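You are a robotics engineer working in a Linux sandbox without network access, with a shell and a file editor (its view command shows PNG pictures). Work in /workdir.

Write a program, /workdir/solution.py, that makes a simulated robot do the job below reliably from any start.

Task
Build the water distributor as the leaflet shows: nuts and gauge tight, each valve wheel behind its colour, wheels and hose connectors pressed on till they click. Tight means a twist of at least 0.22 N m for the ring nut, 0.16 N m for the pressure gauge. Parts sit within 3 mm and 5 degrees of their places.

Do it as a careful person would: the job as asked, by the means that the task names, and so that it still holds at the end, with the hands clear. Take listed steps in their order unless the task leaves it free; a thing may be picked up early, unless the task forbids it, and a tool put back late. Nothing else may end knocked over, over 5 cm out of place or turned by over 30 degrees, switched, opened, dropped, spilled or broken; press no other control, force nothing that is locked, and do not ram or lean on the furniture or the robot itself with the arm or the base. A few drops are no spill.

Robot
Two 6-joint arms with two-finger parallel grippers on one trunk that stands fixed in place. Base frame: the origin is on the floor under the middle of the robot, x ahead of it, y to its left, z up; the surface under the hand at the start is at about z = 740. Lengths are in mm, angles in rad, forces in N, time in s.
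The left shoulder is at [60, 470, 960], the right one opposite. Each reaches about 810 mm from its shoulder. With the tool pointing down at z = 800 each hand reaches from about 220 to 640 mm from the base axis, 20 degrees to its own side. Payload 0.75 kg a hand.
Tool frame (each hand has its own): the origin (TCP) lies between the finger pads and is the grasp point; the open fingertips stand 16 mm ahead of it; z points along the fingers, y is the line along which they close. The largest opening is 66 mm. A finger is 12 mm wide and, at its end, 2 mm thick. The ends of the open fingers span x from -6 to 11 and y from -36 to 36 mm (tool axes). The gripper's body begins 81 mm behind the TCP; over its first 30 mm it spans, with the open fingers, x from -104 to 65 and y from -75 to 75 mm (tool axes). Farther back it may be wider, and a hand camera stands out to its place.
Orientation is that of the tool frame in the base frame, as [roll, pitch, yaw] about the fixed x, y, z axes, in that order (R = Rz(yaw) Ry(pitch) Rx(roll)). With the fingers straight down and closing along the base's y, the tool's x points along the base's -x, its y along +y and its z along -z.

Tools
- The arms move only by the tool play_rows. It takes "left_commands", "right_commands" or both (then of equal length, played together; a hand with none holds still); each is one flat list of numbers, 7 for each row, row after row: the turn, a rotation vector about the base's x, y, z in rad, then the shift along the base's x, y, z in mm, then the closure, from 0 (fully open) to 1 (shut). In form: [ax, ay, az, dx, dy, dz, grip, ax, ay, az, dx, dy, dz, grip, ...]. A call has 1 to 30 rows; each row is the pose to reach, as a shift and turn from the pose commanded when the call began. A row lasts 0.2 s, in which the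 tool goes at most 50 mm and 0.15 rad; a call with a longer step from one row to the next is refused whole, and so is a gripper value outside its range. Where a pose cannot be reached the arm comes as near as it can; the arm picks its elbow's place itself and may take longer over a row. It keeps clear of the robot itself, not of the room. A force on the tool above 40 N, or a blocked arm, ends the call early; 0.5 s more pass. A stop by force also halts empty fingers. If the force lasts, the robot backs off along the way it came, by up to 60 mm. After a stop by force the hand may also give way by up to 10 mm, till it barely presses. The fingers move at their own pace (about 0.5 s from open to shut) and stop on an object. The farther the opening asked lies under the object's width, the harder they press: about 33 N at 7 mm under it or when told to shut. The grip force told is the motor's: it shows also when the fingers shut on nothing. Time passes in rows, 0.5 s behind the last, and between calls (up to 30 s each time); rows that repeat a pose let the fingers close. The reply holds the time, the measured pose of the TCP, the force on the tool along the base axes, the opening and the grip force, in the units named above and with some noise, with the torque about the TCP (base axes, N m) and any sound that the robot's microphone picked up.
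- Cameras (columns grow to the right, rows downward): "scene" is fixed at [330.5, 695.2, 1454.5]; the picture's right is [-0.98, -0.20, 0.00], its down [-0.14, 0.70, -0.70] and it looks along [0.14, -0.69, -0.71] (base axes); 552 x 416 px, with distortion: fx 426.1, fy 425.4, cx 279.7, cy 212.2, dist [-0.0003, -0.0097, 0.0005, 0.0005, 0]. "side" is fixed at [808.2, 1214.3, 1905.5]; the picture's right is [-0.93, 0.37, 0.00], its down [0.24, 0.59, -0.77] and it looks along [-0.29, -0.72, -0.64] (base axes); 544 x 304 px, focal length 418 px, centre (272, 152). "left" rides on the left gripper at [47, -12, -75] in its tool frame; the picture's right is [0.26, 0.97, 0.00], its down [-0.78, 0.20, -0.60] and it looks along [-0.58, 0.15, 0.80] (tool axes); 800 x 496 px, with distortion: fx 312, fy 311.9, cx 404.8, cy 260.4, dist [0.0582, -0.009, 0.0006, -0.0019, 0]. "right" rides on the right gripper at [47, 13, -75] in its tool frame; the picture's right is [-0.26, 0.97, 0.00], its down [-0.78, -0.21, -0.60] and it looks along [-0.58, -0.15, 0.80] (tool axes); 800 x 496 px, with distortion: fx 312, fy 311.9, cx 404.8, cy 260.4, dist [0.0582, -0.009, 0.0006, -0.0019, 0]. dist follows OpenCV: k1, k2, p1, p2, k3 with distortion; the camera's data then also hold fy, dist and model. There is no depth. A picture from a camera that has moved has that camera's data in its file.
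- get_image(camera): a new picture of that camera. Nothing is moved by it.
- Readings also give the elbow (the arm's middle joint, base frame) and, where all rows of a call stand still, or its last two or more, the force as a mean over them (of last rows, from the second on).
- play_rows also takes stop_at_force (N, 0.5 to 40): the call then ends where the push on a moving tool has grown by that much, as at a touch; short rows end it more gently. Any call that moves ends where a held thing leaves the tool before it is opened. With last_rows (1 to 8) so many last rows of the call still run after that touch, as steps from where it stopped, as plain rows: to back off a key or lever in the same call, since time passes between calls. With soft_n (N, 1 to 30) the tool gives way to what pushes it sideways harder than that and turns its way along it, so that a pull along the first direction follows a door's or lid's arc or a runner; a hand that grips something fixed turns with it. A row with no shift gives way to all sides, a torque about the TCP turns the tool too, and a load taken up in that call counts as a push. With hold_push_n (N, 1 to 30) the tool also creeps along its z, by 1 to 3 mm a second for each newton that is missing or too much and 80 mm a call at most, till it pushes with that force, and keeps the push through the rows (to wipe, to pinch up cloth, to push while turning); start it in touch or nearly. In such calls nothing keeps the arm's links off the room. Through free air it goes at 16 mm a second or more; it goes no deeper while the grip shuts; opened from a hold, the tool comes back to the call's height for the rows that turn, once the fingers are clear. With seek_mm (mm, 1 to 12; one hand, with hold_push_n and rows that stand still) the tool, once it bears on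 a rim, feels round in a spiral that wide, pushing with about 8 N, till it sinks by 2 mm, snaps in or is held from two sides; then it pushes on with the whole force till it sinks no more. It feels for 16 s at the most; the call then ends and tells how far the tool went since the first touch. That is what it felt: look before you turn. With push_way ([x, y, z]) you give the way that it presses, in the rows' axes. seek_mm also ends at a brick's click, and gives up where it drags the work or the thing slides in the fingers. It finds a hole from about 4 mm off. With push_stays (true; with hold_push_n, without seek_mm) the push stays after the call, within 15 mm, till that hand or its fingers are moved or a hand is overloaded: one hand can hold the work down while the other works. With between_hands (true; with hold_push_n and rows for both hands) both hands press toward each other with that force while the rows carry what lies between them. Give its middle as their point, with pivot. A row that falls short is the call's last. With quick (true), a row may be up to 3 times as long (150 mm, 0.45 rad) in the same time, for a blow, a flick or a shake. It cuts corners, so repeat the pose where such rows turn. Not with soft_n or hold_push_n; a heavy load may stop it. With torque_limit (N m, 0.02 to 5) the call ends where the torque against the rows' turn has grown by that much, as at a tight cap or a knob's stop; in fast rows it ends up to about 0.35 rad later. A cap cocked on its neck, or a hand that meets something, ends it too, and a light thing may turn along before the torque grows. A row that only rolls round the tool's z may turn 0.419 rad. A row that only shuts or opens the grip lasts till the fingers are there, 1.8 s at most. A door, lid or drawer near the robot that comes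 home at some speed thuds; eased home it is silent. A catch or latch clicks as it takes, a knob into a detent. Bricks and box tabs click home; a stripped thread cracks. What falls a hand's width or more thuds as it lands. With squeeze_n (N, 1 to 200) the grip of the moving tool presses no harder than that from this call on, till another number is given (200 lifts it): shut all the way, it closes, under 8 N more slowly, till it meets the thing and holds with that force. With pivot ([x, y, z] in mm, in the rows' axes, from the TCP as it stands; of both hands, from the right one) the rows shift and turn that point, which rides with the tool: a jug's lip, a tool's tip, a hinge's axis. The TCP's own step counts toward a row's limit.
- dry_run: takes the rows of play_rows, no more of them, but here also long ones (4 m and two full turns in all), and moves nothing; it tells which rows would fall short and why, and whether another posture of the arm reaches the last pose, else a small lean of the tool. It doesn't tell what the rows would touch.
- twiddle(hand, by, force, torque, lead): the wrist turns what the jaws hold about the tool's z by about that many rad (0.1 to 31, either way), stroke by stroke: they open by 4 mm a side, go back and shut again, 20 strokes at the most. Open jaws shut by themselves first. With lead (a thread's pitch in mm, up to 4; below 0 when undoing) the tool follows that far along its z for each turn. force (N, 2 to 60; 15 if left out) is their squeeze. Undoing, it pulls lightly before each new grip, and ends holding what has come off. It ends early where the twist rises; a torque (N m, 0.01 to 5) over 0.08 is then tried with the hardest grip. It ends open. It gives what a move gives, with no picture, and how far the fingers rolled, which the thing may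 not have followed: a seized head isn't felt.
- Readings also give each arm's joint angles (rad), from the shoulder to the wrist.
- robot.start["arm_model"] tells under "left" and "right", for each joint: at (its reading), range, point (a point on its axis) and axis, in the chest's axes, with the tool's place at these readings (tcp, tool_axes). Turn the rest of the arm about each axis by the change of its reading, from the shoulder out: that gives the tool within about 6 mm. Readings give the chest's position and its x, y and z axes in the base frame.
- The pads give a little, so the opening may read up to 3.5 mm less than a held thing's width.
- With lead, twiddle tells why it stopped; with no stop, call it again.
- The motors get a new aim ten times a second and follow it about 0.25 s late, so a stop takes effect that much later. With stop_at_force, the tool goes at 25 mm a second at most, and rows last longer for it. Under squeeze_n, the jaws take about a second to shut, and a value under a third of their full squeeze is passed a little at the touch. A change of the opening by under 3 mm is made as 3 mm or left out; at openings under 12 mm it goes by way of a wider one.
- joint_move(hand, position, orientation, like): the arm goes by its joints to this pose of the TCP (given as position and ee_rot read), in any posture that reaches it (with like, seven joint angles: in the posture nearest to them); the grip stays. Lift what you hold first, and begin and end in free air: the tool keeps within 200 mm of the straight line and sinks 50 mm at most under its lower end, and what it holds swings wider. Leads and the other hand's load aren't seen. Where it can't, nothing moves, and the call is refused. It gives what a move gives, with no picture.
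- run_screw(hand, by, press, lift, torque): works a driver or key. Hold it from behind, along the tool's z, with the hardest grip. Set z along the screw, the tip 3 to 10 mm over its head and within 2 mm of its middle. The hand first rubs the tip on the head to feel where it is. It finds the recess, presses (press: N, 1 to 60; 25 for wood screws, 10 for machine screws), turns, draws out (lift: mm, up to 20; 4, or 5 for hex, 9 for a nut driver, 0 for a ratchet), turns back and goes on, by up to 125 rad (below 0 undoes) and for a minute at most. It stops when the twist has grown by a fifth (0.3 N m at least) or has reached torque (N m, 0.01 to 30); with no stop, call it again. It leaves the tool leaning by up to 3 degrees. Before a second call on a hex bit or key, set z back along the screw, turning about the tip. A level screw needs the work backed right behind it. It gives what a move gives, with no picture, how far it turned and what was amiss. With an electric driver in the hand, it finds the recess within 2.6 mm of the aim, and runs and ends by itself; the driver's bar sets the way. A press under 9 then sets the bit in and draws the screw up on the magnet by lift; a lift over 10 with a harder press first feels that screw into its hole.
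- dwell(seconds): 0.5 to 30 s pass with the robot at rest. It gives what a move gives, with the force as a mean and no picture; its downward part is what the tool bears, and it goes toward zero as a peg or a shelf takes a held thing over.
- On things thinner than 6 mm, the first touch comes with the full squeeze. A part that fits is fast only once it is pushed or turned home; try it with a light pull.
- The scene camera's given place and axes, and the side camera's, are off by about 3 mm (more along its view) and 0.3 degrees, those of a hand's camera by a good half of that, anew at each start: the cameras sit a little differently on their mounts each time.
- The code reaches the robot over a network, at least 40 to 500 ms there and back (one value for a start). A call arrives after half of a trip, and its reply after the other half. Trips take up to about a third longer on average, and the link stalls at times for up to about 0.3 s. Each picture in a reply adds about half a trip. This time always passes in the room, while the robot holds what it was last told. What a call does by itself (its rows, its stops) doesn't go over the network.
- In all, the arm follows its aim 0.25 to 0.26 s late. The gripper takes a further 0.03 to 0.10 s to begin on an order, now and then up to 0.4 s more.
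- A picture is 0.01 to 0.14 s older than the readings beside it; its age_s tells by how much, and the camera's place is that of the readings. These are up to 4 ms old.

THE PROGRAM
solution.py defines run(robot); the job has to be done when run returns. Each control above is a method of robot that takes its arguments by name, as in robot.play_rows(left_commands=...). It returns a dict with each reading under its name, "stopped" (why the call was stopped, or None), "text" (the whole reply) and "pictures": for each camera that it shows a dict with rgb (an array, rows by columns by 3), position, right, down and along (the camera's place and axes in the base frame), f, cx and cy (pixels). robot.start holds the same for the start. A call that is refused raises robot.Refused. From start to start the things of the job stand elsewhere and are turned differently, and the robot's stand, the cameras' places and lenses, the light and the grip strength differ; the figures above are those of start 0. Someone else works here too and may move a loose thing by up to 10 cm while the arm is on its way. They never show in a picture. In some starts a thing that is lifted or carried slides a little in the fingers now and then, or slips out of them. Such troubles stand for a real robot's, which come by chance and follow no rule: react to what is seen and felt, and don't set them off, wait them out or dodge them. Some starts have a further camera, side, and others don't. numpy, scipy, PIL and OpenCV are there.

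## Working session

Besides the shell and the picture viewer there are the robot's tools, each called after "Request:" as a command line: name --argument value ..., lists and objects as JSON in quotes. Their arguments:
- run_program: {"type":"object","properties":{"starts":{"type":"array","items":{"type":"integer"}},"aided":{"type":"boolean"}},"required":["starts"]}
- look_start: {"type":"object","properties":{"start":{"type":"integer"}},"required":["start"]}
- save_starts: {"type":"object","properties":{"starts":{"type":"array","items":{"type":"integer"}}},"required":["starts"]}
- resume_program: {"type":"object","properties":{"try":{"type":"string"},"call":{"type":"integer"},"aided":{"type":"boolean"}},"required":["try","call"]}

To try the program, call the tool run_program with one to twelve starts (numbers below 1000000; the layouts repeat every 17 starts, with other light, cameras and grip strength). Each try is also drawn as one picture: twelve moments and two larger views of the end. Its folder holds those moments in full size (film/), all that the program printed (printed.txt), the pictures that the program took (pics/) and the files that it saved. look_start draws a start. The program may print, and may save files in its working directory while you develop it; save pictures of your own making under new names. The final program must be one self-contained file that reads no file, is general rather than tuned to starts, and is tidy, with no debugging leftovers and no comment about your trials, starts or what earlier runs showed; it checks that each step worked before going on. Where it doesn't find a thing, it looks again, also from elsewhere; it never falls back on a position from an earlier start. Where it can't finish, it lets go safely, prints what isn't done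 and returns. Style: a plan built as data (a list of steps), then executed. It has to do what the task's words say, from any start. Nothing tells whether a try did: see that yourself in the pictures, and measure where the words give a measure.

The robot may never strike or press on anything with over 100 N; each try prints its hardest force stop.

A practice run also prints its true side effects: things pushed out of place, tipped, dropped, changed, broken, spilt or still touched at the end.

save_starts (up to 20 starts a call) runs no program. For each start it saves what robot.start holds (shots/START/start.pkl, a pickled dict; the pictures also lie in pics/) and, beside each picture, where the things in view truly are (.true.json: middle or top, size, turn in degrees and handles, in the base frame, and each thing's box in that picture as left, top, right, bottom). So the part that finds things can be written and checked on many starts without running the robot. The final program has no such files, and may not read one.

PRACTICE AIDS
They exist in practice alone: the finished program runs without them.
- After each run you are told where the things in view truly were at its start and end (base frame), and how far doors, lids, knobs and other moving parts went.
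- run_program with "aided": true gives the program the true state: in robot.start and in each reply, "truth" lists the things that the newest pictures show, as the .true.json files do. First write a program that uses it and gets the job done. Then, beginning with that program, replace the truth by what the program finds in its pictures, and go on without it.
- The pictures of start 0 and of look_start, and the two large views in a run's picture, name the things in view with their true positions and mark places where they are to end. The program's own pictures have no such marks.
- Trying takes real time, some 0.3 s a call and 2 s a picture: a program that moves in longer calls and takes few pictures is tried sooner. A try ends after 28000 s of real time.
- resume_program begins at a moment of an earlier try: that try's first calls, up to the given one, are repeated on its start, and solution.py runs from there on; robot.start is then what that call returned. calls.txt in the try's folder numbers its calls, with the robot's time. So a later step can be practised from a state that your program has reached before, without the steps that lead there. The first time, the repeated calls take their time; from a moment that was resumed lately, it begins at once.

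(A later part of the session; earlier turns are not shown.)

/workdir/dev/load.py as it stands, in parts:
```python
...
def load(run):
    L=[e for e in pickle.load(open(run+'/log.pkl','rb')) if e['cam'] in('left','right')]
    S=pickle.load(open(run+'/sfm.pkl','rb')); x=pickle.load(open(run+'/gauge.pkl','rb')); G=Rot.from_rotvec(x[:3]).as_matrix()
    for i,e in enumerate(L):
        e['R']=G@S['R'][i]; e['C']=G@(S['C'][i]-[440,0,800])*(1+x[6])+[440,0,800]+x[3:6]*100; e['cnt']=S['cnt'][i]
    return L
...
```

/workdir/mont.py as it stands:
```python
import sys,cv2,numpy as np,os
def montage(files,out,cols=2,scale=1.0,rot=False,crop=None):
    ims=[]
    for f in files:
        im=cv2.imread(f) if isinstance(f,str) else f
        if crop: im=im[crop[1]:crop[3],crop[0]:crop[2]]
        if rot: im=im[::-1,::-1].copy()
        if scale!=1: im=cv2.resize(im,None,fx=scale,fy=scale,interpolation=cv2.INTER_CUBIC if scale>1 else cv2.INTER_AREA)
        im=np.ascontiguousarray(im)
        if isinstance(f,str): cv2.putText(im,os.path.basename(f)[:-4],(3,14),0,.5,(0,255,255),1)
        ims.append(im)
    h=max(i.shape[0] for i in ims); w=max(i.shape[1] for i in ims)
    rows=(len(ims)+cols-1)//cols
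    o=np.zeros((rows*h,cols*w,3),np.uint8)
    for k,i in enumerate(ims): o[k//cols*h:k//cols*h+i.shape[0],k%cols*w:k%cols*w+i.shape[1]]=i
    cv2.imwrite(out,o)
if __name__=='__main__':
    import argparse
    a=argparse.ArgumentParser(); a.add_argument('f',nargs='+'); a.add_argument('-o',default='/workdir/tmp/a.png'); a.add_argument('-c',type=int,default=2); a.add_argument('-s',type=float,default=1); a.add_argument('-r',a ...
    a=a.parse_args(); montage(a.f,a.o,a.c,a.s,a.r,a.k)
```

```bash
cd /workdir; cat $(ls -d runs/*/ | tail -1)out.txt | sed 's/  */ /g' | cut -c1-130 | grep -v -E "^step|^joint"
```

```text
go 1.23 dp [1.7 2.3 0.7] dq [-0.72 0.17 -0.41 0.68 0.62 -0.24] F [3.6, -2.7, -0.1] 2.2
go 0.87 dp [-2.4 5.2 1.7] dq [-0.6 -0.7 0.84 0.78 0.42 -0.76] F [-4.2, 4.4, 1.4] 3.8
dith1,10,1 1.64 dp [-2.1 2. -2.2] dq [-0.27 -0.02 0.51 0.66 -0.06 -0.72] F [1.6, -1.4, 0.1] 6.9
go 0.93 dp [-2.5 6.8 -0.1] dq [-0.64 -0.99 1.86 0.67 -0.65 -1.07] F [-5.1, 5.0, 0.8] 8.3
go 0.74 dp [-0.8 0.8 -6.4] dq [-0.28 0.84 -0.05 0.71 -0.06 -0.64] F [5.5, -4.5, -1.3] 9.7
dith1,10,1 1.52 dp [-2.5 2.7 -4.4] dq [-0.25 0.16 0.69 0.52 -0.25 -0.52] F [2.1, -1.3, -1.2] 12.9
go 1.06 dp [-0.4 -2.6 -2.3] dq [ 0.11 0.58 -0.36 0.51 0.09 -0.13] F [3.9, -3.9, -1.5] 14.6
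go 0.93 dp [-3.1 4.8 0.9] dq [-0.41 -0.84 1.26 0.55 -0.15 -0.69] F [-4.1, 3.2, 0.6] 16.1
dith1,7,2 1.86 dp [-2.6 3.2 -2.1] dq [-0.42 -0.11 0.66 0.85 0.07 -0.56] F [-1.0, 1.0, -0.2] 20.1
go 0.93 dp [-2.2 7.2 -0.3] dq [-0.76 -0.84 1.61 0.84 -0.32 -0.87] F [-5.1, 5.0, 0.4] 21.5
go 0.75 dp [-1.5 2.2 -6.7] dq [-0.4 0.77 0.15 0.83 0.05 -0.42] F [5.4, -4.7, -1.1] 22.9
dith1,7,2 1.94 dp [-1.9 3.4 -1.8] dq [-0.37 -0.12 0.61 0.52 0.06 -0.64] F [-1.3, 0.9, -1.0] 26.9
go 1.05 dp [-0.7 -1.2 -1.8] dq [-0.01 0.45 -0.28 0.47 0.31 -0.24] F [4.4, -3.5, -1.4] 28.5
go 0.89 dp [-2.1 5.8 1.3] dq [-0.64 -0.82 1.14 0.67 0.01 -0.98] F [-3.9, 3.8, 0.8] 30.1
dith1,24,1 3.00 dp [-2.8 3.4 -1.9] dq [-0.29 -0.19 0.75 0.52 0.04 -0.44] F [-1.5, 1.9, -0.3] 36.1
go 0.74 dp [-1.8 7.2 0.3] dq [-0.68 -0.85 1.51 0.52 -0.22 -0.7 ] F [-5.0, 5.1, 0.3] 37.5
go 0.69 dp [-0.7 1.2 -6.4] dq [-0.25 0.93 -0.22 0.5 0.23 -0.27] F [4.9, -5.7, -0.9] 38.8
dith1,24,1 3.19 dp [-3.3 3.5 -5. ] dq [-0.35 0.24 0.69 0.75 0.03 -0.73] F [0.2, -0.3, -2.6] 44.8
ALL 0 [-0.54 -0.71 -0.75 -0.76 -0.83 -0.58 -0.77 -0.57 -0.35 -0.15 0.01 0.04 0.12 0.01]
ALL 1 [-0.05 -0.32 -0.61 -0.69 -0.83 -0.87 -0.83 -0.51 -0.2 0.06 0.43 0.74 0.64 0.8 ]
ALL 2 [0.26 0.16 0.56 0.22 0.33 0.33 0.22 0.58 0.95 0.72 0.81 0.92 0.66 0.8 ]
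ALL 3 [0.48 0.76 0.49 0.67 0.36 0.55 0.21 0.61 0.84 0.85 0.97 0.78 0.91 0.83]
ALL 4 [-0.02 -0.42 -0.34 -0.21 0.09 -0.32 -0.05 0.19 -0.11 0.04 0.34 -0.07 0.05 0.24]
ALL 5 [-0.66 -1.07 -1.05 -1.35 -1.16 -0.82 -1.1 -0.8 -0.5 -0.29 -0.53 -0.23 -0.31 -0.11]
```

```bash
cd /workdir; mkdir -p src; cat > src/00_head.py <<'EOF'
"""Builds the water distributor with two soft six-joint arms and their hand cameras."""
import itertools
from dataclasses import dataclass, field

import cv2
import numpy as np
from scipy import ndimage, sparse
from scipy.spatial.transform import Rotation

X, Y, Z = np.eye(3)
DOWN = np.diag([-1.0, 1.0, -1.0])
TABLE = 740.0
rad = np.radians


class Trouble(Exception):
    """A step did not work out."""


def unit(v):
    v = np.asarray(v, float)
    return v / np.maximum(np.linalg.norm(v, axis=-1, keepdims=True), 1e-12)


def norm(v):
    return float(np.linalg.norm(v))


def turn(w):
    """Rotation matrix of a rotation vector."""
    return cv2.Rodrigues(np.asarray(w, float))[0]


def turn_of(R):
    """Rotation vector of a rotation matrix."""
    return Rotation.from_matrix(R).as_rotvec()


def align(a, b):
    """The least rotation that takes direction a to direction b."""
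    a, b = unit(a), unit(b)
    axis = np.cross(a, b)
    if norm(axis) < 1e-9:
        return np.eye(3) if a @ b > 0 else turn(np.pi * unit(np.cross(a, Y if abs(a[1]) < 0.9 else X)))
    return turn(unit(axis) * np.arctan2(norm(axis), a @ b))


def angle(a, b):
    """Angle between two directions, in degrees."""
    return float(np.degrees(np.arccos(np.clip(unit(a) @ unit(b), -1, 1))))


def tool(yaw, lean=0.0):
    """Tool axes with the fingers down, leaning by `lean` degrees toward the heading `yaw`."""
    return turn(Z * rad(yaw)) @ turn(-Y * rad(lean)) @ DOWN


EOF
cat > src/10_arm.py <<'EOF'
# ---------------------------------------------------------------- the arms

JOINTS = [0, 1, 3, 4, 5, 6]
OPENING = 66.0


class Arm:
    """One arm: kinematics, calibration, and moves that allow for the slack that friction gives each joint."""

    def __init__(self, robot, side, state):
        model = robot.start["arm_model"][side]
        points = np.array(model["point"])[JOINTS]
        at = np.array(model["at"])[JOINTS]
        self.robot, self.side, self.state = robot, side, state
        self.shoulder = points[1] + np.round(robot.start["chest position"])
        self.upper = norm(points[2] - points[1])
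        self.fore = norm(points[4] - points[2])
        self.hand = norm(np.array(model["tcp"]) - points[4])
        elbow = points[2] - points[1]
        heading = at[0] * model["axis"][0][2]
        self.crook = np.arctan2(elbow @ [np.cos(heading), np.sin(heading), 0], elbow[2]) - at[1]
        self.signs = np.where([1, 0, 0, 1, 0, 1], np.sign(model["axis"][0][2]), 1.0)
        self.limits = np.array(model["range"])[JOINTS]
        self.offsets = np.zeros(6)
        self.mount = np.zeros(6)
        self.slack = rad([0.42, 0.8, 0.35, 0.25, 0.2, 0.5])
        self.lead = np.zeros(6)
        self.closure = 0.0
        self.held = None

    def chain(self, q):
        """Tool place and axes, and each joint's point and axis, at the true angles q."""
        q = q * self.signs
        out = np.array([np.cos(q[0]), np.sin(q[0]), 0.0])
        across = np.array([-out[1], out[0], 0.0])
        elbow = self.shoulder + self.upper * (np.sin(q[1] + self.crook) * out + np.cos(q[1] + self.crook) * Z)
        fore = np.sin(q[1] + q[2]) * out + np.cos(q[1] + q[2]) * Z
        wrist = elbow + self.fore * fore
        hinge = turn(fore * q[3]) @ across
        z = turn(hinge * q[4]) @ fore
        y = turn(z * q[5]) @ hinge
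        R = np.stack([np.cross(y, z), y, z], 1)
        points = np.array([self.shoulder, self.shoulder, elbow, wrist, wrist, wrist])
        axes = np.array([Z, across, across, fore, hinge, z]) * self.signs[:, None]
        return wrist + self.hand * z, R, points, axes

    def stretch(self, p, R):
        """How far the wrist is from the shoulder at that pose."""
        return norm(p - self.hand * R[:, 2] - self.shoulder)

    def angles(self, p, R):
        """True joint angles for a pose; beyond reach, those of the stretched arm."""
        d = p - self.hand * R[:, 2] - self.shoulder
        heading, r = np.arctan2(d[1], d[0]), np.hypot(d[0], d[1])
        span = min(norm(d), self.upper + self.fore - 0.01)
        a = np.arctan2(r, d[2]) - np.arccos((self.upper ** 2 + span ** 2 - self.fore ** 2) / (2 * self.upper * span))
        b = np.arctan2(r - self.upper * np.sin(a), d[2] - self.upper * np.cos(a))
        out = np.array([np.cos(heading), np.sin(heading), 0.0])
        across = np.array([-out[1], out[0], 0.0])
        fore = np.sin(b) * out + np.cos(b) * Z
        up = np.cross(fore, across)
        z = R[:, 2]
        twist = np.arctan2(z @ across, -z @ up)
        hinge = np.cos(twist) * across + np.sin(twist) * up
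        roll = np.arctan2(np.cross(hinge, R[:, 1]) @ z, hinge @ R[:, 1])
        bend = np.arccos(np.clip(z @ fore, -1, 1))
        return np.array([heading, a - self.crook, b - a + self.crook, twist, bend, roll]) * self.signs

    def reaches(self, p, R, spare=12.0):
        """Whether the pose lies well within reach and away from joint limits and the wrist's dead centre."""
        if not 230 < self.stretch(p, R) < self.upper + self.fore - spare:
            return False
        q = self.angles(p, R)
        inside = np.all(q[[0, 1, 3, 4, 5]] > self.limits[[0, 1, 3, 4, 5], 0] + 0.15) and np.all(q < self.limits[:, 1] - 0.15)
        return bool(inside and q[4] > 0.3 and abs(q[3]) < 1.9)

    def read(self, name):
        return np.array(self.state[f"{self.side}_{name}"], float)

    def motors(self):
        """Motor angles: the joint readings, refined by the steadier reading of the tool's pose."""
        q = self.read("joint angles")[JOINTS]
        p, R, points, axes = self.chain(q)
        told = Rotation.from_euler("xyz", self.read("ee_rot")).as_matrix()
        J = np.vstack([np.cross(axes, p - points).T / 0.1, axes.T / 0.001, np.eye(6) / 0.001])
        e = np.r_[(self.read("position") - p) / 0.1, turn_of(told @ R.T) / 0.001, np.zeros(6)]
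        return q + np.linalg.lstsq(J, e, rcond=None)[0]

    def pose(self):
        """Where the tool truly is."""
        return self.chain(self.motors() + self.offsets)[:2]

    @property
    def width(self):
        return float(self.read("width"))

    def call(self, name, **arguments):
        reply = getattr(self.robot, name)(**arguments)
        self.state.update(reply)
        return reply

    def play(self, poses, closures=None, rest=0, **options):
        """Run through true poses in one call, with each joint's aim leading by its slack."""
        before = q = self.motors()
        lead = self.lead.copy()
        p0, R0 = self.chain(q + lead)[:2]
        rows, last = [], np.zeros(6)
        for i, (p, R) in enumerate(poses):
            goal = self.angles(p, R) - self.offsets
            moving = np.abs(goal - q) > rad([0.03, 0.03, 0.05, 0.1, 0.1, 0.3])
            lead = np.where(moving, np.sign(goal - q) * self.slack, lead)
            q = np.where(moving, goal, q)
            p1, R1 = self.chain(q + lead)[:2]
            if closures is not None:
                self.closure = closures[i]
            rows.append([*turn_of(R1 @ R0.T), *(p1 - p0), self.closure])
        rows += rows[-1:] * rest
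        reply = self.call("play_rows", **{f"{self.side}_commands": [float(v) for row in rows for v in row]}, **options)
        after = self.motors()
        if reply["stopped"]:
            self.lead = np.zeros(6)
        else:
            behind = q + lead - after
            self.lead = np.where(np.abs(after - before) > rad(0.3), lead, np.clip(behind, -self.slack, self.slack))
        return reply

    def line(self, p, R, step=30.0):
        """Poses along the straight way from here to (p, R), easing in at the end."""
        p0, R0 = self.pose()
        w = turn_of(R @ R0.T)
        n = int(max(norm(p - p0) / step, norm(w) / 0.1 * 30 / max(step, 15))) + 1
        shares = [i / n for i in range(1, n)] + [1 - 0.45 / n, 1 - 0.15 / n, 1]
        return [(p0 + s * (p - p0), turn(s * w) @ R0) for s in shares]

    def follow(self, poses, **options):
        for i in range(0, len(poses), 28):
            reply = self.play(poses[i:i + 28], rest=1, **options)
            if reply["stopped"]:
                break
        return reply

    def move(self, p, R, step=30.0, **options):
        return self.follow(self.line(np.asarray(p, float), R, step), **options)

    def settle(self, p, R, within=0.5):
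        """Creep up on a pose in free air until the tool is that near."""
        for _ in range(6):
            p1, R1 = self.pose()
            if norm(p1 - p) < within and norm(turn_of(R @ R1.T)) < rad(1.2 * within):
                return True
            self.play([(p, R)], rest=2)
        return False

    def fingers(self, width, **options):
        """Open or shut the fingers without moving the arm."""
        self.closure = float(np.clip(1 - width / OPENING, 0, 1))
        return self.call("play_rows", **{f"{self.side}_commands": [0, 0, 0, 0, 0, 0, self.closure] * 3}, **options)


EOF
cat > dev/lib.py <<'EOF'
import glob,sys,pickle,time,os
for _f in sorted(glob.glob('/workdir/src/*.py')):
    exec(compile(open(_f).read(),_f,'exec'))
np.set_printoptions(precision=2,suppress=True,linewidth=200)
def extra(r):
    return ' | '.join(l for l in r['text'].split('\n') if not l.startswith(('clock','left_','right_','chest','left joints','right joints')))
EOF
cat > solution.py <<'EOF'
import sys; sys.path.insert(0,'/workdir/dev')
from lib import *
def run(robot):
    sys.stdout=open('out.txt','w',buffering=1)
    st=dict(robot.start); rng=np.random.default_rng(0)
    for side,sg in(('left',1),('right',-1)):
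        A=Arm(robot,side,st); print(side,A.upper,A.fore,A.hand,A.crook,A.chain(A.read('joint angles')[JOINTS])[0]-A.read('position'))
        for p,R in (([330,sg*300,880],tool(0)),([430,sg*60,860],tool(-sg*45)),([480,sg*100,880],tool(-sg*30,30))):
            p=np.array(p,float); A.move(p,R); q0=A.motors(); s=A.slack.copy(); A.slack[:]=0; A.lead[:]=0
            d=rad([2,2.5,2,3,3,3]); res=[]; b=q0.copy()
            def rel(qs):
                p0,R0=A.chain(rel.q)[:2]; rows=[]
                for q in qs:
                    p1,R1=A.chain(q)[:2]; rows+=[*turn_of(R1@R0.T),*(p1-p0),0]
                rel.q=qs[-1]; A.call('play_rows',**{side+'_commands':[float(v) for v in rows]})
            rel.q=q0
            for k in (1,-1):
                rel([q0+k*d*f for f in(.5,1,1,.7,.4,.2,.05,0,0)]); res.append(A.motors())
            print(p,'slack',np.degrees(res[0]-res[1])/2); A.slack=s; A.lead=s.copy()
            for k in range(3):
                t=p+rng.uniform(-25,25,3); A.move(t,R); o=[A.pose()[0]-t]
                for i in range(3):
                    A.play([(t,R)],rest=2); o.append(A.pose()[0]-t)
                print('   ',*[np.round(x,1) for x in o],np.degrees(turn_of(A.pose()[1]@R.T)))
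        A.move([300,sg*350,950],tool(0))
EOF
```

```text
(no output)
```

Request:
run_program --starts '[5,1]' --aided true

```text
start 5: the program ran to its end; ended at 180 s after 92 calls; force stops 0; side effects: none; picture: runs/007_start5/film.png
truly, at the start (base frame, mm): water distributor middle [444.0, 48.0, 767.0], turned -91.0 degrees; valve insert middle [429.0, 484.0, 761.0], turned 47.0 degrees; valve insert middle [567.0, 24.0, 761.0], turned 123.0 degrees; valve insert middle [265.0, 235.0, 761.0], turned 138.0 degrees; valve insert middle [427.0, 263.0, 761.0], turned 41.0 degrees; ring nut middle [313.0, 19.0, 747.0], turned 46.0 degrees; ring nut middle [296.0, -45.0, 747.0], turned -83.0 degrees; ring nut middle [399.0, -173.0, 747.0], turned -109.0 degrees; ring nut middle [305.0, -141.0, 747.0], turned -57.0 degrees; pressure gauge middle [298.0, 315.0, 755.0], turned -59.0 degrees; red valve wheel middle [500.0, 386.0, 749.0], turned -59.0 degrees; blue valve wheel middle [373.0, 304.0, 749.0], turned 6.0 degrees; yellow valve wheel middle [519.0, 287.0, 749.0], turned -117.0 degrees; white valve wheel middle [309.0, 389.0, 749.0], turned -74.0 degrees; hose connector middle [550.0, -69.0, 762.0], turned -85.0 degrees; hose connector middle [361.0, -295.0, 762.0], turned -74.0 degrees
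truly, at the end (base frame, mm): water distributor middle [444.0, 48.0, 767.0], turned -91.0 degrees; valve insert middle [429.0, 484.0, 761.0], turned 47.0 degrees; valve insert middle [567.0, 24.0, 761.0], turned 123.0 degrees; valve insert middle [265.0, 235.0, 761.0], turned 138.0 degrees; valve insert middle [427.0, 263.0, 761.0], turned 41.0 degrees; ring nut middle [313.0, 19.0, 747.0], turned 46.0 degrees; ring nut middle [296.0, -45.0, 747.0], turned -83.0 degrees; ring nut middle [399.0, -173.0, 747.0], turned -109.0 degrees; ring nut middle [305.0, -141.0, 747.0], turned -57.0 degrees; pressure gauge middle [298.0, 315.0, 755.0], turned -59.0 degrees; red valve wheel middle [500.0, 386.0, 749.0], turned -59.0 degrees; blue valve wheel middle [373.0, 304.0, 749.0], turned 6.0 degrees; yellow valve wheel middle [519.0, 287.0, 749.0], turned -117.0 degrees; white valve wheel middle [309.0, 389.0, 749.0], turned -74.0 degrees; hose connector middle [550.0, -69.0, 762.0], turned -85.0 degrees; hose connector middle [361.0, -295.0, 762.0], turned -74.0 degrees

start 1: the program ran to its end; ended at 174 s after 92 calls; force stops 0; side effects: none; picture: runs/007_start1/film.png
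truly, at the start (base frame, mm): water distributor middle [553.0, -1.0, 767.0], turned -91.0 degrees; valve insert middle [389.0, 292.0, 761.0], turned -126.0 degrees; valve insert middle [648.0, 304.0, 761.0], turned -132.0 degrees; valve insert middle [309.0, 113.0, 761.0], turned -175.0 degrees; valve insert middle [318.0, -149.0, 761.0], turned 5.0 degrees; ring nut middle [376.0, -32.0, 747.0], turned 12.0 degrees; ring nut middle [442.0, -8.0, 747.0], turned -70.0 degrees; ring nut middle [433.0, -88.0, 747.0], turned -90.0 degrees; ring nut middle [432.0, -156.0, 747.0], turned -78.0 degrees; pressure gauge middle [404.0, 354.0, 755.0], turned -95.0 degrees; red valve wheel middle [588.0, 270.0, 749.0], turned -61.0 degrees; blue valve wheel middle [447.0, 242.0, 749.0], turned -102.0 degrees; yellow valve wheel middle [525.0, 236.0, 749.0], turned 123.0 degrees; white valve wheel middle [507.0, 321.0, 749.0], turned -68.0 degrees; hose connector middle [590.0, -250.0, 762.0], turned -72.0 degrees; hose connector middle [393.0, -299.0, 762.0], turned -76.0 degrees
truly, at the end (base frame, mm): water distributor middle [553.0, -1.0, 767.0], turned -91.0 degrees; valve insert middle [389.0, 292.0, 761.0], turned -126.0 degrees; valve insert middle [648.0, 304.0, 761.0], turned -132.0 degrees; valve insert middle [309.0, 113.0, 761.0], turned -175.0 degrees; valve insert middle [318.0, -149.0, 761.0], turned 5.0 degrees; ring nut middle [376.0, -32.0, 747.0], turned 12.0 degrees; ring nut middle [442.0, -8.0, 747.0], turned -70.0 degrees; ring nut middle [433.0, -88.0, 747.0], turned -90.0 degrees; ring nut middle [432.0, -156.0, 747.0], turned -78.0 degrees; pressure gauge middle [404.0, 354.0, 755.0], turned -95.0 degrees; red valve wheel middle [588.0,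 270.0, 749.0], turned -61.0 degrees; blue valve wheel middle [447.0, 242.0, 749.0], turned -102.0 degrees; yellow valve wheel middle [525.0, 236.0, 749.0], turned 123.0 degrees; white valve wheel middle [507.0, 321.0, 749.0], turned -68.0 degrees; hose connector middle [590.0, -250.0, 762.0], turned -72.0 degrees; hose connector middle [393.0, -299.0, 762.0], turned -76.0 degrees
```

```bash
cd /workdir; for d in $(ls -d runs/*/ | tail -2); do cat ${d}out.txt | sed 's/  */ /g' | cut -c1-130 ; done
```

```text
left 305.8547694576627 300.003683310722 199.76613827173014 0.19590666224512965 [ 0.1 0.34 -0.24]
[330. 300. 880.] slack [0.25 0.54 0.27 0.05 0.21 0.27]
 [-0.1 1.6 -0.4] [-2. -0.5 -0.6] [4.3 0.1 3.7] [-3.9 -1.2 -2.8] [ 0.31 0.84 -0.79]
 [3.4 0.8 3.8] [-1. -1.4 -2.9] [-0.2 0.6 3.2] [ 1. -0.9 -3.2] [ 0.08 -0.02 -0.09]
 [-1.5 1.5 -2.3] [ 1.3 -0.9 3.5] [ 0.6 1.6 -2.4] [-0.4 -2.7 3.2] [-0.6 -0.58 -0.39]
[430. 60. 860.] slack [0.22 0.78 0.24 0.23 0.23 0.06]
 [ 1.3 0.6 -0.2] [-1.4 -0.2 -0.3] [0.7 1.9 0.1] [-0.6 -2. -0.3] [ 0.02 -0.11 -0.13]
 [ 0.8 1.2 -2.3] [-0. -1.7 -1.2] [2.8 0.9 2.1] [-2.1 0.1 -1.3] [-0.01 0.41 0.2 ]
 [4.1 1.1 4.3] [-6.1 -2.7 -3.8] [ 2.8 4.8 -0.9] [-3. -3.5 0. ] [ 0.09 0.22 -0.33]
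[480. 100. 880.] slack [ 0.3 0.7 0.44 -0.1 0.02 0.33]
 [0.9 0.4 2.1] [-1.7 0.1 -0.3] [ 2.1 2. -0.7] [-2.5 -2.3 0.2] [ 0.4 0.03 -0.35]
 [ 4.3 -1.3 3.9] [-1.5 -0.6 -0.2] [1.8 1. 0.4] [-3.2 -1.3 -2.1] [ 0.46 0.04 -0.72]
 [ 0.7 2.3 -3. ] [-0.3 -4.1 2.8] [ 1.3 4.3 -2. ] [-1.9 -5. 1.6] [-0.54 -0.4 -0.06]
right 305.9014547203069 299.94627852333826 199.7483166387141 0.19614194882622465 [-0.03 -0.06 -0.27]
[ 330. -300. 880.] slack [0.4 0.55 0.25 0.05 0.15 0.37]
 [ 1.2 -0.4 -2.6] [ 1.2 -0.5 4. ] [ 1.1 1.4 -1.9] [-0.2 0.7 3.4] [ 0.27 -0.14 -0.32]
 [ 0.5 -2.5 -2.6] [-1.7 2.8 3.2] [ 1.9 -0.7 -3.1] [-1.3 1.3 4.1] [ 0.43 -0.17 -0.69]
 [-1.2 -3.1 -5.7] [0.7 1. 3.5] [ 0.6 -0.5 -1.7] [-0.2 3. 3.9] [ 0.53 -0.49 0.44]
[430. -60. 860.] slack [0.37 0.94 0.34 0.19 0.13 0.26]
 [-0.3 0.1 -1.8] [ 0.7 2.8 -0.6] [1.6 0.1 1.4] [-1.2 -1.6 -1. ] [-0.33 0.1 0.01]
 [ 0.7 -0.7 2.5] [-2.3 -1.8 -0.4] [ 1.5 0.1 -0.4] [-1.8 1.2 -0.8] [-0.26 -0.28 0.81]
 [ 1.9 -0.8 -0.6] [-0.4 2.2 0.7] [ 0.1 -2.1 -0.7] [-1.6 2.3 -1.4] [0.41 0.02 0.09]
[ 480. -100. 880.] slack [ 0.2 0.6 0.44 0.12 0.13 -0.09]
 [-0.1 -3.5 -1.3] [-0.6 1.9 0.7] [ 1.6 -0.1 0.4] [1.8 2.3 3.2] [ 0.56 -0.66 -0.01]
 [-0.4 -0.1 0.4] [ 1.1 -1.6 -0.1] [-1.2 -0.6 -3.3] [ 2.2 -0.8 1.3] [ 0.3 0.1 -0.39]
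 [-0.2 -1.9 0.2] [-3.7 0.5 -2.7] [ 1.8 -0.3 1.9] [-0.7 3.1 1.3] [ 0.3 -0.87 0.09]
left 305.83498818807504 299.9922999011808 199.75439920061837 0.19588089872619363 [0.17 0.18 0.07]
[330. 300. 880.] slack [0.33 0.56 0.18 0.03 0.05 0.23]
 [ 1. -0.6 -0.3] [-0.5 0.9 -0.2] [ 1.9 -0.6 2.5] [-1.4 0.7 -2.5] [ 0.29 0.73 -0.65]
 [ 2.6 -0.6 4.5] [-0.3 -1.1 -3. ] [0.2 0.9 3.2] [-0.5 -0.8 -2.8] [-0.08 0.2 0.02]
 [-1.4 1.6 -3.1] [ 0.4 -1.8 3.6] [ 0.7 1.1 -2.6] [-2.2 0.2 2. ] [-0.01 0.23 -0.22]
[430. 60. 860.] slack [ 0.39 0.76 0.55 0.03 -0.02 0.33]
 [ 0.7 0.4 -1.3] [-0.6 0.9 0.5] [ 0.4 -0.8 0.2] [1.6 0.4 0.5] [-0.05 -0.2 -0.28]
 [-1.2 -0.5 -1.9] [ 2.1 1.1 -0.8] [-0.9 -2.6 -0.7] [1.8 1.1 1.2] [-0.19 -0.28 -0.02]
 [-0.9 -0.1 3.8] [-1.2 1.1 -1. ] [ 2.6 -0.1 0.2] [-0.8 1.4 1.3] [ 0.24 0.28 -0.03]
[480. 100. 880.] slack [ 0.34 0.84 0.3 -0.04 0.11 0.04]
 [0.7 1.3 0.1] [-1.8 0.4 -1.5] [ 1.1 -0.8 0.5] [ 1.5 -1. 0.9] [ 0.21 -0.43 -0.33]
 [-0.4 1.1 -0.1] [ 0.1 -0.5 -1.2] [-1.5 2.2 -2.1] [ 1. -1.5 1. ] [-0.5 -0.51 0.25]
 [-1.8 0.4 -3.4] [ 1.6 -0.2 2.7] [-0.5 0.4 -0.9] [-0.6 -1.1 -0.6] [ 0.38 -0.25 -0.54]
right 305.8754158150014 300.0625268173285 199.74688983811487 0.1957261874255221 [-0.2 0.24 0.71]
[ 330. -300. 880.] slack [ 0.28 0.44 0.39 0.19 -0.05 0.04]
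 [ 0.5 -0.2 -1. ] [0.4 1.4 4.1] [ 0.5 -0.4 -3. ] [-0.2 -0.5 2.7] [ 0.12 -0.08 0.14]
 [-0.2 0.6 -2. ] [-0.2 0.9 2.7] [ 0.4 -0.6 -3.7] [0.5 1. 4.2] [-0.11 -0.78 0.02]
 [-1.4 0.1 -3.5] [ 1.6 -0.8 3.4] [-0.9 1.3 -2.3] [ 0.2 -1.9 2.1] [-0.38 -0.16 -0.09]
[430. -60. 860.] slack [ 0.29 0.64 0.16 0.16 -0.16 0.11]
 [2.6 1.5 1.7] [-0.4 1.6 -0.7] [-1.1 -1.7 0.1] [1.7 2. 0.3] [ 0.52 -0.41 -0.05]
 [ 0.4 -2. 0.3] [-1.9 0.5 0.1] [ 2. -1.5 0.4] [-1.3 1.2 0.4] [-0.08 -0.06 0.96]
 [ 1. -2.4 -0.2] [-1.3 4.1 -0.1] [ 2.5 -3.4 0.2] [-2.3 2.6 0.5] [ 0.29 -0.13 0.41]
[ 480. -100. 880.] slack [0.28 0.77 0.14 0.29 0.28 0. ]
 [ 0.9 -1.3 -0.4] [0.2 1.6 1.2] [ 2.5 -1.2 2. ] [-3.4 1.3 -3. ] [-0.19 0.16 0.24]
 [1.5 0.1 2.5] [-0.4 1.1 1.5] [ 0. -1.1 0.2] [-1.1 -0.6 -1.4] [ 0.09 0.36 -0.48]
 [ 2.4 -1. 1.9] [-2.7 2.8 0.9] [ 2.6 -2.6 -0.5] [-2.2 1.6 -0.8] [-0.34 0.08 0.89]
```

```bash
cd /workdir
python3 - <<'EOF'
s=open('/workdir/src/10_arm.py').read()
s=s.replace("rad([0.42, 0.8, 0.35, 0.25, 0.2, 0.5])","rad([0.27, 0.55, 0.22, 0.06, 0.08, 0.15])")
a=s.index("    def settle("); b=s.index("    def fingers(")
s=s[:a]+'''    def settle(self, p, R, within=0.4, point=(0, 0, 10)):
        """Bring a point of the tool over its place: the whole arm first, then the wrist alone, which sticks less."""
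        goal = p + R @ point
        for _ in range(3):
            p1, R1 = self.pose()
            if norm(p1 - p) < 2.0 and norm(turn_of(R @ R1.T)) < rad(1.0):
                break
            self.play([(p, R)], rest=2)
        for _ in range(6):
            q = self.motors() + self.offsets
            p1, R1, points, axes = self.chain(q)
            miss = (goal - p1 - R1 @ point)[:2]
            if norm(miss) < within:
                break
            J = np.cross(axes[3:5], p1 + R1 @ point - points[3:5]).T[:2]
            q[3:5] += np.clip(np.linalg.solve(J.T @ J + 400 * np.eye(2), J.T @ miss), -0.02, 0.02)
            self.play([self.chain(q)[:2]], rest=2)

'''+s[b:]
s=s.replace("rad([0.03, 0.03, 0.05, 0.1, 0.1, 0.3])","rad([0.05, 0.05, 0.08, 0.04, 0.04, 0.3])")
open('/workdir/src/10_arm.py','w').write(s)
EOF
cat > src/20_view.py <<'EOF'
# ---------------------------------------------------------------- pictures and calibration


class View:
    """A hand camera's picture, with the camera's true place."""

    def __init__(self, arm, picture):
        self.arm, self.rgb, self.width = arm, picture["rgb"], arm.width
        self.K = np.array([[picture["f"], 0, picture["cx"]], [0, picture.get("fy", picture["f"]), picture["cy"]], [0, 0, 1.0]])
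        self.dist = np.array(picture.get("dist", np.zeros(5)), float)
        self.q = arm.motors()
        p, R = arm.chain(self.q)[:2]
        axes = Rotation.from_matrix(np.array([picture[k] for k in ("right", "down", "along")]).T).as_matrix()
        self.seat = R.T @ (picture["position"] - p), R.T @ axes
        self.locate()

    def locate(self):
        arm = self.arm
        self.p, self.tool, self.points, self.axes = arm.chain(self.q + arm.offsets)
        self.C = self.p + self.tool @ (self.seat[0] + arm.mount[3:])
        self.R = self.tool @ turn(arm.mount[:3]) @ self.seat[1]

    def project(self, points):
        """Pixels of points; those behind the camera or far outside its field land off the picture."""
        c = (points - self.C) @ self.R
        depth = np.maximum(c[..., 2], 1e-3)
        x, y = np.clip(c[..., 0] / depth, -9, 9), np.clip(c[..., 1] / depth, -9, 9)
        k1, k2, p1, p2 = self.dist[:4]
        r = np.minimum(x * x + y * y, 3.0)
        gain = 1 + k1 * r + k2 * r * r
        u = x * gain + 2 * p1 * x * y + p2 * (r + 2 * x * x)
        v = y * gain + p1 * (r + 2 * y * y) + 2 * p2 * x * y
        pixels = np.stack([u * self.K[0, 0] + self.K[0, 2], v * self.K[1, 1] + self.K[1, 2]], -1)
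        return np.where(c[..., 2:] > 5, pixels, -1e4)

    def flat(self, pixels):
        """Pixels as undistorted coordinates at unit depth."""
        return cv2.undistortPoints(np.asarray(pixels, float).reshape(-1, 1, 2), self.K, self.dist)[:, 0]

    def rays(self, pixels):
        flat = self.flat(pixels)
        return unit(np.c_[flat, np.ones(len(flat))] @ self.R.T)


def skew(v):
    return np.cross(v[..., None, :], -np.eye(3))


def feature_pairs(views):
    """Features of each view, and the matches between views that fit one rigid scene."""
    sift = cv2.SIFT_create(1500, contrastThreshold=0.015)
    spots, marks = [], []
    for view in views:
        grey = (255 * (cv2.cvtColor(view.rgb, cv2.COLOR_RGB2GRAY) / 255) ** 0.7).astype(np.uint8)
        keys, d = sift.detectAndCompute(grey, view.clear(6).astype(np.uint8))
        spots.append(view.flat(np.array([k.pt for k in keys]) - 0.25) if keys else np.zeros((0, 2)))
        marks.append(np.sqrt(d / d.sum(1, keepdims=True)) if keys else np.zeros((0, 128), np.float32))
    pairs = {}
    for i, j in itertools.combinations(range(len(views)), 2):
        if views[i].R[:, 2] @ views[j].R[:, 2] < 0.5 or min(len(spots[i]), len(spots[j])) < 20:
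            continue
        like = marks[i] @ marks[j].T
        rows, best = np.arange(len(like)), like.argmax(1)
        first, mutual = like[rows, best], like.argmax(0)[best] == rows
        like[rows, best] = 0
        a = np.flatnonzero(mutual & (1 - first < 0.64 * (1 - like.max(1))))
        if len(a) >= 12:
            pairs[i, j] = a, best[a]
    return spots, pairs


def feature_tracks(views, spots, pairs, within, check):
    """Observations (view, point, place in the view) and first guesses of points seen at least thrice."""
    first = np.cumsum([0] + [len(s) for s in spots])
    owner = np.repeat(np.arange(len(views)), np.diff(first))
    rays = np.vstack([unit(np.c_[s, np.ones(len(s))] @ v.R.T) for s, v in zip(spots, views)])
    links = [np.zeros((0, 2), int)]
    for (i, j), (a, b) in pairs.items():
        normal = unit(np.cross(views[j].C - views[i].C, rays[first[i] + a]))
        good = np.abs((normal * rays[first[j] + b]).sum(1)) < within
        a, b = a[good], b[good]
        if check and len(a) >= 15:
            good = cv2.findEssentialMat(spots[i][a], spots[j][b], np.eye(3), cv2.RANSAC, 0.999, 0.003)[1]
            if good is None:
                continue
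            a, b = a[good[:, 0] > 0], b[good[:, 0] > 0]
        if len(a) >= (15 if check else 8):
            links.append(np.c_[first[i] + a, first[j] + b])
    links = np.vstack(links)
    graph = sparse.coo_matrix((np.ones(len(links)), links.T), (first[-1],) * 2)
    count, point = sparse.csgraph.connected_components(graph, directed=False)
    centres = np.array([v.C for v in views])[owner]
    across = np.eye(3) - rays[:, :, None] * rays[:, None, :]
    A, b = np.zeros((count, 3, 3)), np.zeros((count, 3))
    np.add.at(A, point, across)
    np.add.at(b, point, np.einsum("nij,nj->ni", across, centres))
    places = np.linalg.solve(A + 1e-9 * np.eye(3), b[..., None])[..., 0]
    size = np.bincount(point)
    distinct = np.bincount(np.unique(point * len(views) + owner) // len(views))
    behind = np.bincount(point, ((places[point] - centres) * rays).sum(1) < 60)
    good = (size >= 3) & (distinct == size) & (behind == 0) & (np.linalg.eigvalsh(A)[:, 0] > 0.01)
    keep = good[point]
    return owner[keep], (np.cumsum(good) - 1)[point[keep]], np.vstack(spots)[keep], places[good]


def adjust(arms, views, tracks, scales):
    """Bundle adjustment of the joints' offsets and the cameras' seats. Returns the share of features that fit."""
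    seen, point, flat, places = tracks
    spread = np.r_[rad([2, 1, 1, 3, 3, 3]), rad([0.25] * 3), [2.5] * 3]
    stiffness = np.r_[np.tile(spread, len(arms)), np.tile(np.r_[rad([0.05] * 3), [0.25] * 3], len(views))] ** -2.0
    fixed, count = 12 * len(arms), len(seen)
    wobble = np.zeros((len(views), 6))
    for scale in scales:
        chain = np.zeros((len(views), 6, len(stiffness)))
        for i, view in enumerate(views):
            k = 12 * arms.index(view.arm)
            chain[i, :3, k:k + 6], chain[i, 3:, k:k + 6] = view.axes.T, np.cross(view.axes, view.C - view.points).T
            chain[i, :3, k + 6:k + 9] = chain[i, 3:, k + 9:k + 12] = view.tool
            chain[i, :, fixed + 6 * i:fixed + 6 * i + 6] = np.eye(6)
        chain = chain.reshape(6 * len(views), -1)
        R = np.array([turn(w[:3]) @ v.R for v, w in zip(views, wobble)])[seen]
        d = places[point] - (np.array([v.C for v in views]) + wobble[:, 3:])[seen]
        c = np.einsum("nji,nj->ni", R, d)
        depth, f = np.maximum(c[:, 2:], 20), views[0].K[0, 0]
        miss = (c[:, :2] / depth - flat) * f
        error = np.linalg.norm(miss, axis=1)
        weight = (c[:, 2] > 20) / np.hypot(1, error / scale) / max(scale, 0.5)
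        J = np.concatenate([np.broadcast_to(np.eye(2), (count, 2, 2)), -(c[:, :2] / depth)[..., None]], 2)
        J = J * (f * weight[:, None] / depth)[..., None] @ R.transpose(0, 2, 1)
        rows = np.arange(count + 1)
        A = sparse.bsr_matrix((np.concatenate([J @ skew(d), -J], 2), seen, rows), (2 * count, 6 * len(views))).tocsr()
        B = sparse.bsr_matrix((J, point, rows), (2 * count, 3 * len(places))).tocsr()
        own = np.tile(1e-4 * np.eye(3), (len(places), 1, 1))
        np.add.at(own, point, J.transpose(0, 2, 1) @ J)
        own = sparse.bsr_matrix((np.linalg.inv(own), np.arange(len(places)), np.arange(len(places) + 1))).tocsr()
        r, W = (miss * weight[:, None]).ravel(), A.T @ B
        now = np.r_[np.concatenate([np.r_[arm.offsets, arm.mount] for arm in arms]), wobble.ravel()]
        H = chain.T @ (A.T @ A - W @ own @ W.T).toarray() @ chain + np.diag(stiffness)
        step = -np.linalg.solve(H, chain.T @ (A.T @ r - W @ (own @ (B.T @ r))) + stiffness * now)
        places = places - (own @ (B.T @ r + W.T @ (chain @ step))).reshape(-1, 3)
        for k, arm in enumerate(arms):
            arm.offsets, arm.mount = (now + step)[12 * k:12 * k + 12].reshape(2, 6)
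        wobble = (now + step)[fixed:].reshape(-1, 6)
        for view in views:
            view.locate()
    return float(np.mean(error < 1.5))


def calibrate(arms, views):
    """Find how far the true joints and cameras lie from their readings. Tells whether the pictures agree with it."""
    spots, pairs = feature_pairs(views)
    share = 0.0
    for within, check, scales in ((0.2, True, [30] * 3 + [12] * 3 + [5] * 3 + [2] * 3), (0.02, True, [3, 3, 1, 1, 1]),
                                  (0.005, False, [1, 1, 0.6, 0.6, 0.6, 0.6])):
        tracks = feature_tracks(views, spots, pairs, within, check)
        if len(tracks[3]) < 60:
            return False
        share = adjust(arms, views, tracks, scales)
    return share > 0.6


EOF
cat > dev/fake.py <<'EOF'
from lib import *
class FakeRobot:
    def __init__(s,start): s.start=start
def old_views(run):
    st=pickle.load(open(run+'/start.pkl','rb')); rb=FakeRobot(st); state=dict(st)
    arms=[Arm(rb,s,state) for s in('left','right')]; V=[]
    for e in pickle.load(open(run+'/log.pkl','rb')):
        if e['cam'] in('left','right'):
            state.update(e['read']); V.append(View(arms[e['cam']=='right'],e['pic'])); V[-1].truth=e.get('truth'); V[-1].tag=e.get('tag')
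    return arms,V
def stat_masks(arms,V):
    M={}
    for a in arms:
        g=np.array([cv2.cvtColor(v.rgb,cv2.COLOR_RGB2GRAY) for v in V if v.arm is a and v.width>60])
        M[a.side]=~cv2.dilate((np.percentile(g,85,axis=0)<60).astype(np.uint8),np.ones((9,9))).astype(bool)
    View.clear=lambda s,m=0:M[s.arm.side]
EOF
python3 - <<'EOF'
import sys; sys.path.insert(0,'/workdir/dev')
from fake import *
for run in('runs/004_start5','runs/004_start14'):
    arms,V=old_views(run); stat_masks(arms,V)
    for sub in (V,V[::2],V[1::2]):
        for a in arms: a.offsets=np.zeros(6); a.mount=np.zeros(6)
        for v in V: v.locate()
        t=time.time(); ok=calibrate(arms,sub); print(ok,len(sub),round(time.time()-t))
        for a in arms:
            q=a.angles(np.array([430,a.shoulder[1]/8,800.]),tool(-a.shoulder[1]/10))
            print('   ',np.degrees(a.offsets),np.degrees(a.mount[:3]),a.mount[3:],a.chain(q+a.offsets)[0]-a.chain(q)[0])
        if sub is V: pickle.dump([(a.offsets,a.mount) for a in arms],open(run+'/cal.pkl','wb'))
EOF
```

```text
True 72 59
    [-1.71 -0.14 -0.24  3.45  1.99 -1.17] [-0.14  0.04  0.01] [ 0.44 -0.06  1.67] [0.26 7.05 2.99]
    [ 1.06 -0.16  0.05 -1.87 -0.84 -1.26] [ 0.12 -0.28 -0.01] [-0.55 -0.67  0.46] [-1.01  5.18  1.48]
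True 36 17
    [-1.72 -0.18 -0.21  3.43  1.99 -1.16] [-0.17  0.02  0.01] [ 0.51 -0.04  1.68] [0.33 7.24 3.12]
    [ 1.07 -0.22  0.08 -1.87 -0.87 -1.28] [ 0.13 -0.27 -0.01] [-0.72 -0.6   0.89] [-0.99  5.3   1.89]
True 36 15
    [-1.74 -0.15 -0.25  3.48  2.   -1.19] [-0.14  0.    0.01] [ 0.62 -0.16  1.79] [0.43 7.16 3.12]
    [ 1.07 -0.15  0.04 -1.89 -0.84 -1.26] [ 0.15 -0.3  -0.01] [-0.57 -0.53  0.36] [-1.01  5.2   1.36]
True 72 56
    [ 0.27  0.38 -0.84 -2.3   2.4   0.21] [ 0.04 -0.18 -0.  ] [ 2.1   0.08 -1.44] [0.45 7.06 0.72]
    [ 0.72  0.18 -0.77 -0.39 -0.16  3.12] [0.05 0.12 0.02] [ 2.51  0.88 -3.5 ] [-1.56  6.87  2.08]
True 36 14
    [ 0.26  0.37 -0.84 -2.31  2.42  0.17] [ 0.03 -0.19 -0.01] [ 2.08  0.16 -1.76] [0.5  7.19 0.78]
    [ 0.74  0.17 -0.78 -0.4  -0.18  3.14] [0.05 0.11 0.02] [ 2.35  0.88 -3.47] [-1.54  7.06  2.21]
True 36 16
    [ 0.29  0.37 -0.86 -2.29  2.42  0.26] [ 0.03 -0.16 -0.01] [ 2.   -0.02 -1.43] [0.36 6.9  0.95]
    [ 0.73  0.11 -0.71 -0.42 -0.16  3.12] [0.04 0.14 0.02] [ 2.57  0.84 -3.3 ] [-1.61  6.76  2.47]
```

```bash
cd /workdir; cat >> dev/lib.py <<'EOF'
class Rig:
    def __init__(s,robot,cal=None):
        sys.stdout=open('out.txt','w',buffering=1)
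        s.robot=robot; s.state=dict(robot.start); s.arms=[Arm(robot,h,s.state) for h in('left','right')]; s.log=[]; s.truth=robot.start.get('truth')
        pickle.dump(robot.start,open('start.pkl','wb'))
        if cal:
            C=pickle.load(open(cal,'rb')); pickle.dump(C,open('cal.pkl','wb'))
            for a,(o,m) in zip(s.arms,C): a.offsets,a.mount=o,m
        for a in s.arms: a.closure=1.0 if a.read('gripper_force')>3 else 1-a.width/66
    def pic(s,a,tag=''):
        c=a if isinstance(a,str) else a.side
        r=s.robot.get_image(camera=c); s.truth=r.get('truth',s.truth)
        s.log.append(dict(cam=c,tag=tag,pic=r['pictures'][c],truth=s.truth,read={k:v for k,v in s.state.items() if k not in('pictures','text','truth')}))
        return None if isinstance(a,str) else View(a,r['pictures'][c])
    def save(s): pickle.dump(s.log,open('log.pkl','wb'))
    def show(s,a,tag=''):
        print(tag,a.side,a.pose()[0],'F',a.read('ft_force'),'T',a.read('ft_torque'),'w',a.width,a.read('gripper_force'),extra(s.state))
    def tru(s,name,near=None):
        T=[t for t in s.truth if name in t['name']]
        if near is not None: T.sort(key=lambda t:norm(np.array(t['centre'][:2])-near[:2]))
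        return T[0]
EOF
cat >> dev/fake.py <<'EOF'
def cal_views(run):
    arms,V=old_views(run)
    for a,(o,m) in zip(arms,pickle.load(open(run+'/cal.pkl','rb'))): a.offsets,a.mount=o,m
    for v in V: v.locate()
    return arms,V
EOF
cat > solution.py <<'EOF'
import sys; sys.path.insert(0,'/workdir/dev')
from lib import *
def run(robot):
    G=Rig(robot,'/workdir/runs/004_start5/cal.pkl'); L,R=G.arms
    for A,sg in((L,1),(R,-1)):
        A.move([450,sg*500,860],tool(0,-10))
        for w in (66,50,36,24,12,0):
            A.fingers(w); G.pic(A,'f%d'%w)
        A.fingers(66)
    R.move([420,-130,900],tool(0)); L.move([400,250,920],tool(-60,30)); L.move([400,110,860],tool(-90,65))
    for yaw in (0,45,90,135):
        R.move([420,-130,900],tool(yaw)); G.pic(L,'g%d'%yaw); pickle.dump(R.pose(),open('g%d.pkl'%yaw,'wb'))
    R.move([400,-350,900],tool(0)); L.move([400,250,920],tool(-60,30))
    def side(A,c,yaw,tag,lean=42,h=32):
        T=tool(yaw,lean); p=np.array([c[0],c[1],740+h])-T[:,2]*0-unit(T[:,2]*[1,1,0])*15
        A.move(p+[0,0,90],T); A.move(p,T); G.show(A,tag); G.pic(A,tag); A.move(p+[0,0,90],T)
    side(L,[429,484],0,'insert',h=35); side(L,[500,386],-15,'wheel',h=35); side(L,[298,315],-100,'gauge',35,45)
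    L.move([350,400,920],tool(0))
    side(R,[361,-295],30,'conn',35,40); side(R,[305,-141],90,'nut',38,35)
    G.save()
EOF
```

```text
(no output)
```

Request:
run_program --starts '[5]' --aided true

```text
start 5: the program ran to its end; ended at 123 s after 62 calls; force stops 0; side effects: none; picture: runs/008_start5/film.png
truly, at the start (base frame, mm): water distributor middle [444.0, 48.0, 767.0], turned -91.0 degrees; valve insert middle [429.0, 484.0, 761.0], turned 47.0 degrees; valve insert middle [567.0, 24.0, 761.0], turned 123.0 degrees; valve insert middle [265.0, 235.0, 761.0], turned 138.0 degrees; valve insert middle [427.0, 263.0, 761.0], turned 41.0 degrees; ring nut middle [313.0, 19.0, 747.0], turned 46.0 degrees; ring nut middle [296.0, -45.0, 747.0], turned -83.0 degrees; ring nut middle [399.0, -173.0, 747.0], turned -109.0 degrees; ring nut middle [305.0, -141.0, 747.0], turned -57.0 degrees; pressure gauge middle [298.0, 315.0, 755.0], turned -59.0 degrees; red valve wheel middle [500.0, 386.0, 749.0], turned -59.0 degrees; blue valve wheel middle [373.0, 304.0, 749.0], turned 6.0 degrees; yellow valve wheel middle [519.0, 287.0, 749.0], turned -117.0 degrees; white valve wheel middle [309.0, 389.0, 749.0], turned -74.0 degrees; hose connector middle [550.0, -69.0, 762.0], turned -85.0 degrees; hose connector middle [361.0, -295.0, 762.0], turned -74.0 degrees
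truly, at the end (base frame, mm): water distributor middle [444.0, 48.0, 767.0], turned -91.0 degrees; valve insert middle [429.0, 484.0, 761.0], turned 47.0 degrees; valve insert middle [567.0, 24.0, 761.0], turned 123.0 degrees; valve insert middle [265.0, 235.0, 761.0], turned 138.0 degrees; valve insert middle [427.0, 263.0, 761.0], turned 41.0 degrees; ring nut middle [313.0, 19.0, 747.0], turned 46.0 degrees; ring nut middle [296.0, -45.0, 747.0], turned -83.0 degrees; ring nut middle [399.0, -173.0, 747.0], turned -109.0 degrees; ring nut middle [305.0, -141.0, 747.0], turned -57.0 degrees; pressure gauge middle [298.0, 315.0, 755.0], turned -59.0 degrees; red valve wheel middle [500.0, 386.0, 749.0], turned -59.0 degrees; blue valve wheel middle [373.0, 304.0, 749.0], turned 6.0 degrees; yellow valve wheel middle [519.0, 287.0, 749.0], turned -117.0 degrees; white valve wheel middle [309.0, 389.0, 749.0], turned -74.0 degrees; hose connector middle [550.0, -69.0, 762.0], turned -85.0 degrees; hose connector middle [361.0, -295.0, 762.0], turned -74.0 degrees
```

```bash
cd /workdir; d=$(ls -d runs/*/ | tail -1); cat ${d}out.txt; python3 - <<EOF
import sys; sys.path.insert(0,'/workdir/dev')
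from fake import *
from mont import montage
arms,V=cal_views('$d')
ims=[]
for v in V:
    if v.tag[0]=='g' and v.tag!='gauge':
        p,R=pickle.load(open('$d'+v.tag+'.pkl','rb'))
        if v.tag not in('g0','g90'): continue
        ax=R[:,0] if v.tag=='g0' else R[:,1]
        s=3; a,z=np.meshgrid(np.arange(-160,120,1/s),np.arange(-230,30,1/s))
        uv=v.project(p+a[...,None]*ax+z[...,None]*R[:,2]).astype(np.float32)
        im=cv2.remap(v.rgb,uv,None,cv2.INTER_CUBIC)[...,::-1]; im=(255*(im/255.)**.5).astype(np.uint8).copy()
        for g in range(-160,120,20): cv2.line(im,((g+160)*s,0),((g+160)*s,8),(0,255,255)); cv2.putText(im,str(g),((g+160)*s-12,20),0,.4,(0,255,255))
        for g in range(-220,30,20):
            cv2.putText(im,str(g),(10,(g+230)*s+4),0,.4,(0,255,255))
            for k in range(-160,120,20): cv2.circle(im,((k+160)*s,(g+230)*s),1,(0,255,255))
        ims.append(im)
montage(ims,'tmp/a.png',2)
EOF
```

```text
insert left [407.35 444.42 873.71] F [1.5 0.4 0.2] T [-0.02  0.03 -0.1 ] w 66.0 0.0 left hand out of reach, approached as far as the arm can: row 1 (row 1: the arm can't take that pose from this posture; short by 30.0 mm and 0.052 rad)
wheel left [482.99 390.09 775.49] F [-3.2  1.2  3.3] T [-0.01  0.08  0.03] w 66.0 0.1 
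gauge left [299.67 329.59 784.91] F [-0.3  1.4  2.6] T [-0.08  0.05  0.02] w 66.0 0.1 
conn right [ 350.89 -300.71  781.74] F [-0.5 -1.3  2.6] T [-0.05  0.08 -0.03] w 66.0 0.0 
nut right [ 304.75 -156.71  775.59] F [-1.9 -1.9  2.8] T [-0.06  0.05 -0.01] w 66.0 0.0 
```

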